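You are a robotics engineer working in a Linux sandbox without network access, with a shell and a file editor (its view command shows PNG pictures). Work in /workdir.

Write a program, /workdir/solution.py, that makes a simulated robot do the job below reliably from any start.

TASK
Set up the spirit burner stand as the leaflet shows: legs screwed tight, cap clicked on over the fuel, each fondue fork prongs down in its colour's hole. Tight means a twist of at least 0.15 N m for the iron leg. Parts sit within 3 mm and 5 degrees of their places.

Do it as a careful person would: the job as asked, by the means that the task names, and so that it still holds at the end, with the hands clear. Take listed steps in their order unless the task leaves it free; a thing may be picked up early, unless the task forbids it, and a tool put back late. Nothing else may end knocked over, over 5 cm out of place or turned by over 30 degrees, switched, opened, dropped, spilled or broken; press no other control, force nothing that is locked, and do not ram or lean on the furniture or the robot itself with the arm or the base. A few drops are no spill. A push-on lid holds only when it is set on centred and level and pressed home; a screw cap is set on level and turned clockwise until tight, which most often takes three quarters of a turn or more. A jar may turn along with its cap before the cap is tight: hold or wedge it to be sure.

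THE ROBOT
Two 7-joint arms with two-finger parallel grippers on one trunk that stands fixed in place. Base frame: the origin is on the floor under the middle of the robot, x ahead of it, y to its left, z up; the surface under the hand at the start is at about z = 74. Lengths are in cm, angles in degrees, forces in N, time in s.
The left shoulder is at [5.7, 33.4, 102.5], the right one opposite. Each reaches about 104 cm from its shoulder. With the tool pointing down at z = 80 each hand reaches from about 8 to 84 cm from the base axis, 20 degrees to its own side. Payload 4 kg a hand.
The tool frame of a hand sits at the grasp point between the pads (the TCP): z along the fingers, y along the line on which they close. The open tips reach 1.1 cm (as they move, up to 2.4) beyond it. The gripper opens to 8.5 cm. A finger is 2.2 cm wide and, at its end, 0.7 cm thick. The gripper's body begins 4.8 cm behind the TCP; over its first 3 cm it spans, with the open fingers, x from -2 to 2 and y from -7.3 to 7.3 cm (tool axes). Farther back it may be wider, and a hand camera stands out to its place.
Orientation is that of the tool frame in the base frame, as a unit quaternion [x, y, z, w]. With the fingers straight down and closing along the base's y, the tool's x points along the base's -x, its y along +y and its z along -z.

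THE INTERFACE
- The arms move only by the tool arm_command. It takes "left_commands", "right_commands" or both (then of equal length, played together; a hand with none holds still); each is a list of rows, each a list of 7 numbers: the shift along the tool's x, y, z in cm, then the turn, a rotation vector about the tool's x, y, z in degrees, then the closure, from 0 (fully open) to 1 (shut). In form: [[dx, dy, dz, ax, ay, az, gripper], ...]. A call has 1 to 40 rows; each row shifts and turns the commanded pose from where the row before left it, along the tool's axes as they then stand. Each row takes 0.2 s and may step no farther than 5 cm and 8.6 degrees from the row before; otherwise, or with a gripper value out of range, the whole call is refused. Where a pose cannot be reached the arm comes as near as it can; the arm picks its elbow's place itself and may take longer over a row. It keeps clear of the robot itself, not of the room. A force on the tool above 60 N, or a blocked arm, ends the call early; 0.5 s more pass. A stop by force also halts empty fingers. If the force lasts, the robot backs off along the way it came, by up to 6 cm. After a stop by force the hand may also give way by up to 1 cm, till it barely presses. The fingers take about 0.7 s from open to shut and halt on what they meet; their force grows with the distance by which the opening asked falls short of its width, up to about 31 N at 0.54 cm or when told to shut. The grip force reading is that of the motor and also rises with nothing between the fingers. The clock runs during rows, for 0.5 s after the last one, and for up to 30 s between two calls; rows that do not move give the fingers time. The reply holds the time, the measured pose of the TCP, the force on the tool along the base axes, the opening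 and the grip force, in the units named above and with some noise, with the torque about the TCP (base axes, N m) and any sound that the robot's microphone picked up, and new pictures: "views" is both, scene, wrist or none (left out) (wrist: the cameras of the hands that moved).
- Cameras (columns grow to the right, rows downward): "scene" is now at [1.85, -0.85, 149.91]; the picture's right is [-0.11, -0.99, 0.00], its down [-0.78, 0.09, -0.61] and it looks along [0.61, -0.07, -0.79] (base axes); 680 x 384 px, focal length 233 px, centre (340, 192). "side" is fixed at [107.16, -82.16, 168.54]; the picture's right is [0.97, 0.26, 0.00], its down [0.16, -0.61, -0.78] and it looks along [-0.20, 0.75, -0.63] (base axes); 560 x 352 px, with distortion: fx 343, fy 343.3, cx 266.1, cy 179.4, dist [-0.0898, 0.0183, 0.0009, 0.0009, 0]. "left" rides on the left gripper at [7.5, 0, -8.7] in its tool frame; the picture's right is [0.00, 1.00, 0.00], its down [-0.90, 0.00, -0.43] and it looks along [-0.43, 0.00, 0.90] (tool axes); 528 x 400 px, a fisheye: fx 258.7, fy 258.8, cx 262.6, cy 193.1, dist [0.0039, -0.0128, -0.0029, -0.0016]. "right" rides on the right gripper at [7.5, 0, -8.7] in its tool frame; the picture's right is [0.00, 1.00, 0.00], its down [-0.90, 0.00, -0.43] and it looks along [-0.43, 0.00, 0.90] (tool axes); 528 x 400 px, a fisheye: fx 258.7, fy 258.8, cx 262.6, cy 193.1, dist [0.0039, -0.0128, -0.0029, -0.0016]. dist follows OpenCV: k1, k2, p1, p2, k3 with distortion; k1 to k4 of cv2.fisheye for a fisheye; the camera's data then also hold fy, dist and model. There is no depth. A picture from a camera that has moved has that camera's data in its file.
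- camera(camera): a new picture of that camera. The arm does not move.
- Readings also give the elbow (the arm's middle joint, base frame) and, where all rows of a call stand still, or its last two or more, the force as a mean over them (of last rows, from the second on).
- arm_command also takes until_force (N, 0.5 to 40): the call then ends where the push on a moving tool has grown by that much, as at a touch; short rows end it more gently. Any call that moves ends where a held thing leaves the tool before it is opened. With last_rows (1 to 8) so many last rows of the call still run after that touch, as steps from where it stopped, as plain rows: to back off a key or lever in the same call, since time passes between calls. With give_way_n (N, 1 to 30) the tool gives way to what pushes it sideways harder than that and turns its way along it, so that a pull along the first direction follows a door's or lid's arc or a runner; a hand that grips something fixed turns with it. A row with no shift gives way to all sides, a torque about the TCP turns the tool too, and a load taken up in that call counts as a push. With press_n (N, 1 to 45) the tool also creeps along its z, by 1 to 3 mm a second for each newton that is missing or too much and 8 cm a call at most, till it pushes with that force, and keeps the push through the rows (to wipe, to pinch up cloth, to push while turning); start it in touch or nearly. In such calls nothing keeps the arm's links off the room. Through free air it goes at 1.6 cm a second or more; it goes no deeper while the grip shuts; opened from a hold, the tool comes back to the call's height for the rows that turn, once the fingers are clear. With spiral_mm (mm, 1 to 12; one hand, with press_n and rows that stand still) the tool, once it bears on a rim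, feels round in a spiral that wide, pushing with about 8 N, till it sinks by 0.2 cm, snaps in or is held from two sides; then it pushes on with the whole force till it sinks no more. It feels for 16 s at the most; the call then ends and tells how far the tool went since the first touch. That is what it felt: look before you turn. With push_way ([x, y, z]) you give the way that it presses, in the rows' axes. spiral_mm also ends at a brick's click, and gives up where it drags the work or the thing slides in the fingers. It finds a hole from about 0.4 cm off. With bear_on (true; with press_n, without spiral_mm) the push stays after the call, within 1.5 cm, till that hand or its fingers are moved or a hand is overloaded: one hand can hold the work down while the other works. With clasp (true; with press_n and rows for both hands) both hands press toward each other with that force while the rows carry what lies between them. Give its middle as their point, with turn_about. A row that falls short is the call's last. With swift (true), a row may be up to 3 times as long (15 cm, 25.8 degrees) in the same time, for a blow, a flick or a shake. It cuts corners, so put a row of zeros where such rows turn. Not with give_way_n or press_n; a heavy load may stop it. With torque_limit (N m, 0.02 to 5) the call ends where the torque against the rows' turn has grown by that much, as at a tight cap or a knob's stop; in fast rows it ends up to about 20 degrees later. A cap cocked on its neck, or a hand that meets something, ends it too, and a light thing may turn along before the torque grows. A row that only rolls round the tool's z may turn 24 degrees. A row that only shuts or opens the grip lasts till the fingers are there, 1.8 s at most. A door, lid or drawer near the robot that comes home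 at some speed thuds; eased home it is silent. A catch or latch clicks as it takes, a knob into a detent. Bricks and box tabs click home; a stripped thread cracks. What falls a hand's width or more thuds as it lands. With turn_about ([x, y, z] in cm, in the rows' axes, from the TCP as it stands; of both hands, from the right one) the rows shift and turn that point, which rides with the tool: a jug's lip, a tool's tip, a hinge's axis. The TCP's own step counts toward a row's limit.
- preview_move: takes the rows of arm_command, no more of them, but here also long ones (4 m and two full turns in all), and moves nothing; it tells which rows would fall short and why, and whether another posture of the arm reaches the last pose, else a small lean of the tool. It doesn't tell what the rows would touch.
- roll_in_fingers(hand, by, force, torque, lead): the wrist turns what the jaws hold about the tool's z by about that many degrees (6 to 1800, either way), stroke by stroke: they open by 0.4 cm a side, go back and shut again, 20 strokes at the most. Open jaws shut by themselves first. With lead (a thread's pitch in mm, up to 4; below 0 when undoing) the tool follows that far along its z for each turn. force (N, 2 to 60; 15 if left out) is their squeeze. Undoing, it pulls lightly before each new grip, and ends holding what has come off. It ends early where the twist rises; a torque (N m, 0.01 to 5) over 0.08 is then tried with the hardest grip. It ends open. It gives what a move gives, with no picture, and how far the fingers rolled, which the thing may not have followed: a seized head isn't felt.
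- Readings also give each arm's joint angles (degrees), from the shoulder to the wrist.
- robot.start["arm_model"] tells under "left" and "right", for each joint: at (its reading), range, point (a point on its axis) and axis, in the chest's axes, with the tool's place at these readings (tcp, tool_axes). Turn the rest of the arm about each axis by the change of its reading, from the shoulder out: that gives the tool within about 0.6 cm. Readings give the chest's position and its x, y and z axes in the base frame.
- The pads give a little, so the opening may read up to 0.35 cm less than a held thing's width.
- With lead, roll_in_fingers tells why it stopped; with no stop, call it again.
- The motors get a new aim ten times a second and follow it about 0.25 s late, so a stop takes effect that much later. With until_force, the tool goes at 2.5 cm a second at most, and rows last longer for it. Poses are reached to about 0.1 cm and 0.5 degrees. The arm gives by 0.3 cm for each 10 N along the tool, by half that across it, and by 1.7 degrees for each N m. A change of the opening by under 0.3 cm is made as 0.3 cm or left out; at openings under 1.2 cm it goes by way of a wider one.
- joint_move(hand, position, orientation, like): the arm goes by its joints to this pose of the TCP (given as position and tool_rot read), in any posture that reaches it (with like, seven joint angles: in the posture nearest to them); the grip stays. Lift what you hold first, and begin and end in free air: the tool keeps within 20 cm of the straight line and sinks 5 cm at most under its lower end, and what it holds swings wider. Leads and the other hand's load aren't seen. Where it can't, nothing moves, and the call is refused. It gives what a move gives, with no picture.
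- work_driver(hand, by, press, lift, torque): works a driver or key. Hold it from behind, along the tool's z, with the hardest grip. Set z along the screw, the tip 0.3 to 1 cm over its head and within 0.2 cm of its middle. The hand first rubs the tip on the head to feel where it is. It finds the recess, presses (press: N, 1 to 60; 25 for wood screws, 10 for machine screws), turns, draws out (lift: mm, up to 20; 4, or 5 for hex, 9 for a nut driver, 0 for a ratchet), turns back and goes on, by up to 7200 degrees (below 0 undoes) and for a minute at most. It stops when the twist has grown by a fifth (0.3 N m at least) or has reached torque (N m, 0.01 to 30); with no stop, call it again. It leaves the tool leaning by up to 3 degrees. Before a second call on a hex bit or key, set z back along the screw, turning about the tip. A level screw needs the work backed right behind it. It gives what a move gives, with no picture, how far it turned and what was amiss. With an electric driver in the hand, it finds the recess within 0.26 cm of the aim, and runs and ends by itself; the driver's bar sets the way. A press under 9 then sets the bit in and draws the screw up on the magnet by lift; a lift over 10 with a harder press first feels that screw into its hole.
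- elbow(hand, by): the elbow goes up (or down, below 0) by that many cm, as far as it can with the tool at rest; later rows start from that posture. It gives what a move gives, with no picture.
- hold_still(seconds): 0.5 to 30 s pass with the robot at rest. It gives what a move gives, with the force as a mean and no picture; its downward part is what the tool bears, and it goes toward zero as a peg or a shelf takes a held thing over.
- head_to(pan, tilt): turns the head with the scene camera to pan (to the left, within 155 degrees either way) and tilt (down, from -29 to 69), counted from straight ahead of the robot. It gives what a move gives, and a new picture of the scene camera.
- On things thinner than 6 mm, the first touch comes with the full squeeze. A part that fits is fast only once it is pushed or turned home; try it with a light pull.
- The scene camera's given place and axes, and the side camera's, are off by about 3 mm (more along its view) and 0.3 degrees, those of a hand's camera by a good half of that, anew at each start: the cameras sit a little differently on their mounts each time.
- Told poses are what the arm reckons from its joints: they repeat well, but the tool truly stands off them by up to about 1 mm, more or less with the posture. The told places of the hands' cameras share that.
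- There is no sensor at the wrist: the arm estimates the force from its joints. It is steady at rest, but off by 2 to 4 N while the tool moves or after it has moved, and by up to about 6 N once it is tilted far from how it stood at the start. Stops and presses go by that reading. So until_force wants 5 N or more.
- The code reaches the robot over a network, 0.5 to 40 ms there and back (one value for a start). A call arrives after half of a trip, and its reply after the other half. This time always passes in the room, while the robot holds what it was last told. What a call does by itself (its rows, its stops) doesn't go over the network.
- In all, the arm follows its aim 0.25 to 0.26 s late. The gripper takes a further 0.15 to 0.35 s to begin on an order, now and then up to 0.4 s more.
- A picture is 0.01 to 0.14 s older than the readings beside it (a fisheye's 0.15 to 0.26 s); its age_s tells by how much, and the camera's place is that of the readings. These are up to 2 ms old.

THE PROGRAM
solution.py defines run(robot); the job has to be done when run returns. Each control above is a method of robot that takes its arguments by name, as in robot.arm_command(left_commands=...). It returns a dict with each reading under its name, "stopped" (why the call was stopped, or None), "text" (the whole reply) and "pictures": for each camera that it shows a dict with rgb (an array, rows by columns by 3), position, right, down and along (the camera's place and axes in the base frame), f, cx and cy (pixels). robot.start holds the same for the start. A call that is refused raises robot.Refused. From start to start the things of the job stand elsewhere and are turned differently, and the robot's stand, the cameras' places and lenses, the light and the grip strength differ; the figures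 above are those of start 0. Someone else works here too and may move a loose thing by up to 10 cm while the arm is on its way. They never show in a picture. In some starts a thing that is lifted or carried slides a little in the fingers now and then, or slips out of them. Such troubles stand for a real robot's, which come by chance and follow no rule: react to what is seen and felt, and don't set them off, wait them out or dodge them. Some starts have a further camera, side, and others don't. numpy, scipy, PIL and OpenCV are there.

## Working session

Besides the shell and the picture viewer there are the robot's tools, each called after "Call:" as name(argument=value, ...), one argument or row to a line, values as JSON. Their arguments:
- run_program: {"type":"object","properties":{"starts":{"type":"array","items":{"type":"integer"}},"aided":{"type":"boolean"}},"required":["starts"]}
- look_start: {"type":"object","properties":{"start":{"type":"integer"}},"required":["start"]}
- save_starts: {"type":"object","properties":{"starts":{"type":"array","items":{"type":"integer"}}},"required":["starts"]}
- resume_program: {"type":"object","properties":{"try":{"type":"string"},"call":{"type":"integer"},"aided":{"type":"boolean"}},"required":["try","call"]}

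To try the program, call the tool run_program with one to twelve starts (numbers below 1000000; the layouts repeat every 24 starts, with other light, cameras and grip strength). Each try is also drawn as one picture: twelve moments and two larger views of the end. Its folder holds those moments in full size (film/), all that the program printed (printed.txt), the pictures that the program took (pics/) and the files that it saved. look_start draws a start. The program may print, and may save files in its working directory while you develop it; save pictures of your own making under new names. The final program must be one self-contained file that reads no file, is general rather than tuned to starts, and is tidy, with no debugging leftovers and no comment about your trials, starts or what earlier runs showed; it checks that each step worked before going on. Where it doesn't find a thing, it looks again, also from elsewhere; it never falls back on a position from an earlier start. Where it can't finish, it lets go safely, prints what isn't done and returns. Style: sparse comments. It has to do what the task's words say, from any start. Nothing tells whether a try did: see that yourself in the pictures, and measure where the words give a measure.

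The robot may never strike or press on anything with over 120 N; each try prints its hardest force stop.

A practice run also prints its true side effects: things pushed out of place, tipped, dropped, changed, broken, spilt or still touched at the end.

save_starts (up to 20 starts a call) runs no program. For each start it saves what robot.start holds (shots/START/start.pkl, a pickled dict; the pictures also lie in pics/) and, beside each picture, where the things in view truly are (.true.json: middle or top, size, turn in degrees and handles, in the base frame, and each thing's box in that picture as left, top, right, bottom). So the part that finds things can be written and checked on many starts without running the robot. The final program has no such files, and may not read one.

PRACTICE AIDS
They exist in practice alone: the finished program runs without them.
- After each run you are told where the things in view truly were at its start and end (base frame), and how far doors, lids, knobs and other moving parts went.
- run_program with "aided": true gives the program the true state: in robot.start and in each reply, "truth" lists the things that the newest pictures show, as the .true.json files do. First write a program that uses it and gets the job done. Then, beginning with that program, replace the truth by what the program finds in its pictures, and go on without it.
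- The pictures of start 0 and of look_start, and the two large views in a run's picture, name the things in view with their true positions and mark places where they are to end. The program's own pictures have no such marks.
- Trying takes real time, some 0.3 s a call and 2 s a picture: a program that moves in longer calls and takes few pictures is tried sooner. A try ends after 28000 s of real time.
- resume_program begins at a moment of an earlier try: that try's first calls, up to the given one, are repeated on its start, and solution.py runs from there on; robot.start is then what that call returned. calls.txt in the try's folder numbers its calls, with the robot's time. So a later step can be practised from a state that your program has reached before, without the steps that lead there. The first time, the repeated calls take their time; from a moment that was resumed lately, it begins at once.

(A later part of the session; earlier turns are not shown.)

```bash
cd /workdir && ls && wc -l src/*.py && cat mk.sh && cat src/i_choice.py
```

```text
base.py
cal0.py
dev_data.py
dev_log.py
ed.py
exp1.py
exp_common.py
geo.py
gripS.pkl
lib.py
looks.pkl
lp.py
mk.sh
mont.py
pics
reg.py
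routes.pkl
runs
sb.py
sb2.py
shots
solution.py
src
start0
t1.py
t10.py
t11.py
t12.py
t13.py
t14.py
t15.py
t16.py
t17.py
t18.py
t19.py
t2.py
t20.py
t21.py
t22.py
t23.py
t24.py
t25.py
t26.py
t27.py
t28.py
t29.py
t3.py
t30.py
t31.py
t4.py
t5.py
t6.py
t7.py
t8.py
t9.py
tr.py
tune.py
v
vw.py
   110 src/a_base.py
    65 src/b_arm.py
   204 src/c_view.py
   105 src/c_wpaint.py
   108 src/d_solid.py
   425 src/e_parts.py
   220 src/f_plan.py
   157 src/g_arm.py
   146 src/h_sight.py
   217 src/i_choice.py
    73 src/j_finder.py
   128 src/k_handler.py
   247 src/l_job.py
     4 src/z_run.py
  2209 total
#!/bin/bash
# mk.sh [steps] [run call done]: with run, the world is rebuilt as logged before that call
cd /workdir; cat src/[a-y]_*.py > solution.py; echo -e "\n\nSTEPS = ${1:-12}" >> solution.py
if [ -n "$2" ]; then python - $2 $3 $4 >> solution.py <<'PY'
from vw import *
r=[r for r in records(sys.argv[1]) if r['n']<=int(sys.argv[2])][-1]
m=json.loads(json.dumps(start(0)['arm_model'],default=lambda a:np.asarray(a).tolist()))
print('RESUME =',dict(world={k:(v[0].tolist(),v[1].tolist()) for k,v in r['world'].items()},done=int(sys.argv[3]),model=m))
PY
else echo "RESUME = None" >> solution.py; fi
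cat dev_log.py >> solution.py; python -c "import ast;ast.parse(open('solution.py').read())"


HOVER, LIFT = 8.0, 4.0
HANDY = vec(54, 0, TABLE)


def distinct(poses):
    """The different poses, and which of them each given one is."""
    keys = np.round([np.r_[pose.p * 5, pose.R.ravel() * 20] + 0.317 for pose in poses])
    _, first, which = np.unique(keys, axis=0, return_index=True, return_inverse=True)
    return [poses[i] for i in first], which.ravel()


def aimed_at(point, distance, yaw, tilt):
    """The tool pose whose camera sees the point from that far."""
    R = tool_axes(yaw, tilt)
    return Pose(point - R @ (MOUNT @ (distance * unit([0, -0.1, 1]))), R)


class Transfer:
    """An arm, its hold and grip on the part, the goal, the postures above both ends and a way between them."""
    drop, way = 0.0, ()

    def __init__(self, cost, arm, hold, grip, goal, above_part, above_goal):
        self.cost, self.arm, self.hold, self.grip, self.goal = cost, arm, hold, grip, goal
        self.above_part, self.above_goal = above_part, above_goal


class Goal:
    """Poses for a part, the height from which it is lowered there, and whether the hand twirls it."""

    def __init__(self, poses, rise=LIFT, twirl=False, costs=0.0):
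        self.poses, self.rise, self.twirl, self.costs = poses, rise, twirl, np.reshape(costs, (-1, 1))


class Chooser:
    """Chooses arms, grips, viewpoints and free spots."""

    def __init__(self, world, arms):
        self.world, self.arms = world, arms

    def rate(self, arm, poses, grips, run, hands, skip, near):
        tools, which = distinct([pose @ grip for pose in poses for grip in grips])
        others = arm.other.spheres(arm.other.planner.parked)
        cost, joints = arm.planner.postures([run(tool) for tool in tools], hands, others, near, skip)
        return cost[which].reshape(len(poses), -1), joints[which].reshape(len(poses), -1, 7)

    def skipped(self, part):
        if part is self.world.board:
            return [Board.plate, Board.seat]
        return [part, self.world.rest] if isinstance(part, Fork) else [part]

    def grip_costs(self, part, hold):
        """Grips like those that have failed cost more."""
        return hold.costs + [sum(norm(grip.twist_to(bad)) < 25 for bad in part.spoilt) ** 2 / 2 for grip in hold.grips]

    def picks(self, arm, part, poses, hold):
        """The cost of taking the part from each pose by each grip, and the posture above it."""
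        jaws = hand_spheres(hold.gape)
        cost, joints = self.rate(arm, poses, hold.grips, lambda tool: [tool.back(HOVER), tool.back(3), tool, tool + LIFT * UP],
                                 [(jaws, 0.8), *[(jaws, 0.2)] * 3], self.skipped(part), arm.joints)
        return cost + self.grip_costs(part, hold), joints

    def puts(self, arm, part, goal, hold, grips, near):
        """The cost of setting the part down in each pose by each grip, and the posture above it."""
        jaws = low = hand_spheres(min(hold.width + part.play, hold.gape))
        if goal.twirl:
            low = np.concatenate([np.c_[jaws[:, :3] @ turn(UP, a), jaws[:, 3]] for a in range(0, 360, 30)])
        cost, joints = self.rate(arm, goal.poses, grips, lambda tool: [tool + goal.rise * UP, tool, tool.back(HOVER - 2)],
                                 [(jaws, 0.6), (low, 0.15), (jaws, 0.3)], [part], near)
        return cost + goal.costs, joints

    def transfer(self, part, goal, fine):
        """The best way to take the part to the goal, or None."""
        plans = []
        for arm, hold in itertools.product(self.arms, part.holds(part.pose, fine)):
            (first,), (starts,) = self.picks(arm, part, [part.pose], hold)
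            first = first + 0.7 * (not arm.other.is_parked)
            good = [i for i in np.argsort(first)[:max(24, 1500 // len(goal.poses))] if np.isfinite(first[i])]
            if not good:
                continue
            second, ends = self.puts(arm, part, goal, hold, [hold.grips[i] for i in good], starts[good[0]])
            total = first[good] + second + joint_distance(starts[good], ends) / 120 + 2 * (starts[good, 5] * ends[..., 5] < 0)
            plans += [Transfer(total[i, j], arm, hold, hold.grips[good[j]], goal.poses[i], starts[good[j]], ends[i, j])
                      for i, j in np.argwhere(np.isfinite(total))]
        for _ in range(4):
            if not plans:
                break
            plan = min(plans, key=lambda plan: plan.cost)
            arm = plan.arm
            lifted = arm.planner.like(part.pose @ plan.grip + LIFT * UP, plan.above_part)
            plan.way = Roadmap(arm.planner, lifted, plan.above_goal, plan.hold.width, Load(part, plan.grip.inverse(), plan.hold),
                               arm.other.spheres(arm.other.planner.parked)).route(arm.rng)
            if plan.way:
                return plan
            plans = [other for other in plans if other.arm is not arm or 50 < joint_distance(other.above_part, plan.above_part)
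                     + joint_distance(other.above_goal, plan.above_goal)]
        return None

    def onward(self, part, poses, goal):
        """The cost of going on from each pose to the goal; with no goal, that of a fine hold alone."""
        level = [lying(pose.p, bearing(pose.z)) if pose.z[2] < 0.7 else pose for pose in poses]
        (hold,), totals = part.holds(level[0], True), []
        for arm in self.arms:
            ends = self.puts(arm, part, goal, hold, hold.grips, arm.planner.parked)[0].min(0) if goal else 0
            totals.append((self.picks(arm, part, level, hold)[0] + ends).min(1))
        return np.min(totals, 0)

    def spots(self, part, stances, keep_out=None):
        """Sets of free poses on the table, the handiest first."""
        world = self.world
        spots = lattice(np.arange(34, 78, 3.0), np.arange(-45, 46, 3.0), [TABLE])
        spots = spots[world.room(spots[:, None] + UP, 0.0, [part]) >= 4]
        rank = norm((spots - HANDY) * [1.5, 1, 1]) + 0.5 * norm(spots - part.centre)
        while len(spots) and np.isfinite(rank.min()):
            spot = spots[np.argmin(rank)]
            rank[np.argmin(rank)] = np.inf
            poses = stances(spot)
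            points = np.array([pose @ part.skin for pose in poses])
            free = world.room(points, 0.0, [part]) > 2.5
            free &= ((points[..., :2] > world.low + 3) & (points[..., :2] < world.high - 6)).all((1, 2))
            if keep_out is not None:
                free &= keep_out(points) > 2.5
            if free.any():
                rank[norm(spots - spot) < 5] = np.inf
                yield [pose for pose, good in zip(poses, free) if good]

    def staging(self, part, stances, fine, goal=None, keep_out=None):
        """The best way to take the part to a free spot from which the goal is in reach, or None."""
        if not any(np.isfinite(self.picks(arm, part, [part.pose], hold)[0]).any()
                   for arm in self.arms for hold in part.holds(part.pose, fine)):
            return None
        found = []
        for poses in itertools.islice(self.spots(part, stances, keep_out), 30):
            costs = self.onward(part, poses, goal)
            good = np.flatnonzero(np.isfinite(costs))
            plan = self.transfer(part, Goal([poses[i] for i in good], costs=costs[good]), fine) if len(good) else None
            found += [plan] if plan else []
            if len(found) == 3:
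                break
        return min(found, key=lambda plan: plan.cost, default=None)

    def way_down(self, arm):
        """A way to lay the held part on a free spot, as low as the fingers allow, or None."""
        part, hold, grip = arm.load.part, arm.load.hold, arm.load.in_tool.inverse()
        spots = list(itertools.islice(self.spots(part, lambda spot: part.laid(spot) + part.stood(spot)), 15))
        for drop, poses in itertools.product((0, 0.6, 1.2), spots):
            costs, ends = self.puts(arm, part, Goal([pose + drop * UP for pose in poses]), hold, [grip], arm.joints)
            if np.isfinite(costs.min()):
                plan = Transfer(costs.min(), arm, hold, grip, poses[np.argmin(costs)], None, ends[np.argmin(costs), 0])
                plan.drop = drop
                return plan
        return None

    def stretch(self, board_pose):
        """How far an arm must stretch to turn a leg on the farthest stud."""
        wrists = board_pose @ Board.studs + 45 * UP
        return np.min([norm(wrists - arm.planner.chain.points[1]) for arm in self.arms], 0).max()

    def board_sweep(self, shift):
        """A measure of how near sets of points are to the board's way."""
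        poses = [self.world.board.pose + part * shift for part in np.linspace(0, 1, 9)]
        return lambda points: np.min([Board.plate.distance(pose, points * [1, 1, 0] + (TABLE + 1) * UP).min(-1)
                                      for pose in poses], 0)

    def board_shift(self):
        """The handiest shift that brings all studs within reach, and the parts in its way."""
        world, options = self.world, []
        loose = [thing for thing in world.known([world.board]) if thing.home is None]
        for length, way in itertools.product(range(2, 25), range(100, 261, 10)):
            shift = length * heading(way)
            edge = (world.board.pose + shift) @ world.board.skin
            if self.stretch(world.board.pose + shift) < 71 and (edge[:, :2] > world.low + 1).all():
                gap = self.board_sweep(shift)
                hit = [thing for thing in loose if gap(thing.pose @ thing.skin) < 1.2]
                if all(isinstance(thing, Part) for thing in hit):
                    options.append((length + 8 * len(hit), shift, hit))
        if not options:
            raise Failed("there is no room to bring the board nearer")
        return min(options, key=lambda option: option[0])[1:]

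    def drag(self, shift):
        """The best way to take the board by its seat and slide it."""
        board, options = self.world.board, []
        (hold,) = board.holds(board.pose, False)
        jaws = hand_spheres(hold.gape)
        for arm in self.arms:
            (costs,), (joints,) = self.rate(
                arm, [board.pose], hold.grips, lambda tool: [tool.back(HOVER), tool, tool + shift, tool.back(HOVER) + shift],
                [(jaws, 0.5)] * 4, self.skipped(board), arm.joints)
            costs = costs + self.grip_costs(board, hold)
            best = np.argmin(costs)
            options.append(Transfer(costs[best], arm, hold, hold.grips[best], board.pose + shift, joints[best], None))
        plan = min(options, key=lambda option: option.cost)
        if not np.isfinite(plan.cost):
            raise Failed("no hand reaches the board")
        return plan

    def viewpoint(self, thing, used):
        """An arm and a posture for a close look at the thing, away from the eyes used before."""
        point = thing.pose @ thing.pivot
        tools = [aimed_at(point, 19 + 0.6 * thing.radius, yaw, tilt) for yaw in range(0, 360, 30) for tilt in (-25, -5, 15, 35)]
        eyes = np.array([tool @ MOUNT.p for tool in tools])
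        skin = thing.pose @ thing.skin[::max(1, len(thing.skin) // 30)] + 0.3 * UP
        costs = np.array([abs(between(eye - point, UP) - thing.slant) / 20
                          + 5 * (1 - self.world.in_sight(skin, eye, [thing]).mean())
                          + sum(4 * np.exp(-norm(eye - other) / 8) for other in used) for eye in eyes])
        return self.best_posture(tools, costs)

    def best_posture(self, tools, costs):
        options = []
        for arm in self.arms:
            (cost,), (joints,) = self.rate(arm, [HERE], tools, lambda tool: [tool], [(hand_spheres(8.5), 2.5)], (), arm.joints)
            cost = cost + costs + 0.7 * (not arm.other.is_parked)
            options.append((cost.min(), arm, joints[np.argmin(cost)]))
        cost, arm, joints = min(options, key=lambda option: option[0])
        return (arm, joints) if np.isfinite(cost) else (None, None)
```

```bash
cd /workdir && cat src/l_job.py && cat src/z_run.py
```

```text
class Step:
    """A part and its place on the anchor.

    It is lowered from rise, can first meet something at entry and is in when under leeway, all above that place.
    """

    def __init__(self, part, anchor, place, rise, entry, leeway, finish=None):
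        self.part, self.anchor, self.place, self.finish = part, anchor, place, finish
        self.rise, self.entry, self.leeway = rise, entry, leeway
        self.finished = False

    @property
    def pose(self):
        return self.anchor.pose @ self.place

    def goal(self):
        return Goal(self.part.places(self.pose), self.rise, isinstance(self.part, Leg))

    def is_met(self, extra_height=0.0):
        """Whether the part, as last seen, is in its place."""
        part, off = self.part, self.pose.inverse() @ self.part.pose
        return (norm(off.p[:2]) < part.tolerance and abs(off.p[2]) < part.tolerance + extra_height
                and between(off.z, UP) < 10 and abs(wrap(off.yaw, part.symmetry)) < 4.5)


class Job:
    def __init__(self, robot):
        self.link, self.world = Link(robot), World()
        self.arms = left, right = [Arm(hand, self.link, self.world) for hand in HANDS]
        left.other, right.other = right, left
        self.sight, self.chooser = Sight(self.world, self.arms), Chooser(self.world, self.arms)
        self.finder = Finder(self.link, self.world, self.arms, self.sight, self.chooser)
        self.handler = Handler(self.world, self.sight, self.chooser)
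        world, board = self.world, self.world.board
        self.steps = [Step(world.cup, board, flat(2 * UP), 9, 0.7, 0.4),
                      Step(world.tin, world.cup, flat(0.4 * UP), 9, 2.0, 1.1),
                      Step(world.cap, world.cup, flat(1.4 * UP), 9, 1.8, 0.6, self.click),
                      *(Step(leg, board, flat(stud), 5.5, 0.8, 0.66, self.screw) for leg, stud in zip(world.legs, Board.studs)),
                      Step(world.ring, board, flat(10.5 * UP), 4.5, 0.9, 0.45),
                      Step(world.pot, world.ring, flat(0.82 * UP), 4.5, 0.8, 0.4),
                      *(Step(fork, board, flat(Board.holes[fork.colour] - 5 * UP), 8, 5, 2.0, self.prop) for fork in world.forks)]

    def run(self):
        tasks = [("look over the table", self.begin),
                 *((f"fit the {step.part.name}", lambda step=step: self.fit(step)) for step in self.steps),
                 ("check the stand", self.review)]
        for number, (name, task) in enumerate(tasks):
            if not self.insist(task):
                print("Not done:", "; ".join(name for name, _ in tasks[number:]))
                break
        self.insist(self.stand_clear)

    def insist(self, task, attempts=8):
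        for _ in range(attempts):
            try:
                task()
                return True
            except Exception as trouble:
                print(f"{self.link.readings['clock']:.0f} s: {trouble}")
                self.recover()
        return False

    def recover(self):
        for arm in self.arms:
            try:
                if arm.load and arm.opening < arm.load.hold.width + 0.4:
                    self.handler.put_aside(arm)
                elif not arm.is_parked:
                    arm.release(min(arm.opening + 1.5, 8.5))
                    arm.line(arm.pose.back(5), 1.5, until_force=12)
            except Exception as trouble:
                print(trouble)

    def stand_clear(self):
        for arm in self.arms:
            arm.park()

    def begin(self):
        for arm in self.arms:
            if not arm.is_parked:
                arm.line(Pose(at_height(arm.pose.p, 107), arm.pose.R))
                arm.look()
        view = self.finder.head_view()
        for arm in self.arms:
            arm.look()
        self.sight.find_table(view)

    def fetch_board(self):
        """Slides the board nearer if a hand could not turn a leg on every stud."""
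        world, chooser = self.world, self.chooser
        for _ in range(8):
            self.finder.find(world.board)
            if chooser.stretch(world.board.pose) < 72.2 or all(leg.home for leg in world.legs):
                return
            shift, in_the_way = chooser.board_shift()
            if not in_the_way:
                self.handler.drag(chooser.drag(shift))
                continue
            part = in_the_way[0]
            plan = chooser.staging(part, part.laid, False, keep_out=chooser.board_sweep(shift))
            if not plan:
                raise Failed(f"the {part.name} cannot be moved out of the board's way")
            self.handler.move(part, plan)
        raise Failed("the board does not come within reach")

    def way_to(self, step):
        """A transfer that takes the part to its place, after moving it to where that can be done."""
        part, chooser = step.part, self.chooser
        for _ in range(4):
            self.finder.find(part)
            goal, is_leg = step.goal(), isinstance(part, Leg)
            lies = is_leg and part.pose.z[2] < 0.7
            plan = None if lies else chooser.transfer(part, goal, True)
            if plan:
                return plan
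            plan = chooser.staging(part, part.stood if is_leg else part.laid, lies, goal)
            plan = plan or lies and chooser.staging(part, part.laid, False)
            if not plan:
                break
            self.handler.move(part, plan)
        raise Failed(f"no way is found to bring the {part.name} to its place")

    def fit(self, step):
        part, world, handler = step.part, self.world, self.handler
        self.finder.refresh()
        self.fetch_board()
        if part is world.pot:
            step.place = flat(step.place.p, world.board.pose.yaw + 230 - world.ring.pose.yaw)
        part.hints += [step.pose] * step.finished
        self.finder.find(part)
        if step.finished and step.is_met():
            return self.fasten(step)
        step.finished, on_stud = False, isinstance(part, Leg) and step.is_met(step.leeway)
        plan = self.way_to(step)
        arm, step.place = plan.arm, step.anchor.pose.inverse() @ plan.goal
        if on_stud:
            handler.take(part, plan)
        else:
            handler.pick(part, plan)
            arm.travel(plan.above_goal, plan.way)
            self.link.sounds.clear()
            self.insert(arm, step)
        if step.finish:
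            step.finish(arm)
        step.finished = True
        handler.let_go(arm)
        self.verify(step, arm.look())

    def insert(self, arm, step):
        part, handler = step.part, self.handler
        for beyond in (0, 0, 0.2, -0.2):
            self.aim(arm, step)
            height = handler.lower(arm, step.pose + beyond * unit(np.cross(arm.pose.R[:, 1], UP)), step.entry)
            if height < step.leeway:
                return
            if height < step.entry + 0.5 and not isinstance(part, Fork):
                held = handler.feel(arm)
                if part.pose.p[2] - step.pose.p[2] < step.leeway + 0.25 * held:
                    return
            arm.line(arm.pose + (step.pose.p[2] + step.rise - part.pose.p[2]) * UP)
        raise Failed(f"the {part.name} does not go into its place")

    def aim(self, arm, step):
        """Measures the held part and its place, from above it and again from close over it."""
        world, part, anchor, views = self.world, step.part, step.anchor, []
        for height in (None, step.entry + 1.0):
            if height is not None:
                self.handler.bring_to(arm, step.pose + height * UP)
            view = arm.look()
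            self.handler.check_load(arm, view)
            for solid in part.solids:
                view.hide(part.pose @ solid.skin())
            views.append(view)
            if not self.follow_board(views, [part]):
                world.board.sure = False
                if not self.sight.locate(world.board, view):
                    raise Failed("the board is not where it was")
                views = [view]
            if anchor is not world.board:
                fit = self.sight.fit(anchor, views, world.board.pose @ anchor.home, [0.06, 0.06, 0, 0, 0, 0], (2.5, 2), skip=[part])
                anchor.pose = fit.pose if fit.score > 0.5 else anchor.pose

    def follow_board(self, views, skip=()):
        """Corrects the board's pose, which should not have changed much; false if it is plainly not there."""
        board = self.world.board
        fit = self.sight.fit(board, views, board.pose, [0.3, 0.3, 0, 0, 0, 1], (10, *NARROW), skip=skip)
        if fit.score > 0.5:
            self.world.put(board, fit.pose)
        return fit.score > 0.5 or fit.count < 40

    def fasten(self, step):
        """From now on the part goes along with the board."""
        part = step.part
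        part.pose = part.pose if isinstance(part, (Pot, Fork)) else step.pose
        part.home = self.world.board.pose.inverse() @ part.pose

    def verify(self, step, view=None):
        """Checks by sight that the part has stayed in its place; returns the view that shows it."""
        part, used = step.part, []
        for _ in range(4):
            part.pose, part.home = step.pose, None
            if view is None:
                arm, joints = self.chooser.viewpoint(part, used)
                if arm is None:
                    break
                view = self.finder.view_from(arm, joints)
            if self.follow_board([view]):
                part.pose = step.pose
                if self.sight.locate(part, view, 0) and step.is_met():
                    self.fasten(step)
                    return view
            used.append(view.pose.p)
            view = None
        part.sure = self.world.board.sure = False
        raise Failed(f"the {part.name} is not seen in its place")

    def review(self):
        """Looks again at the parts that stand loose, and refits any that has left its place."""
        view = None
        for step in self.steps:
            if step.part.home is None:
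                view = self.fit(step)
            elif isinstance(step.part, (Pot, Fork)):
                view = self.verify(step, view)

    def click(self, arm):
        for force in (32, 42):
            if "snap" not in " ".join(self.link.sounds):
                arm.rows(np.zeros((8, 6)), press_n=force)
        if "snap" not in " ".join(self.link.sounds):
            raise Failed("the cap does not click")
        arm.line(arm.pose + 0.05 * UP)

    def screw(self, arm):
        for _ in range(5):
            reply = arm.call("roll_in_fingers", hand=arm.hand, by=1800, force=25, torque=0.22, lead=0.8)
            if "rose to the torque" in reply["text"]:
                return
        raise Failed("the leg does not get tight")

    def prop(self, arm):
        """Brings the fork's points to the side of the hole on which it leans, so that it stays upright."""
        fork = arm.load.part.pose
        for aside, up in ((0, 0.4), (0.75, 0.4), (0.75, 0.05)):
            self.handler.bring_to(arm, fork @ Pose([aside, 0, up]))


def run(robot):
    Job(robot).run()
```

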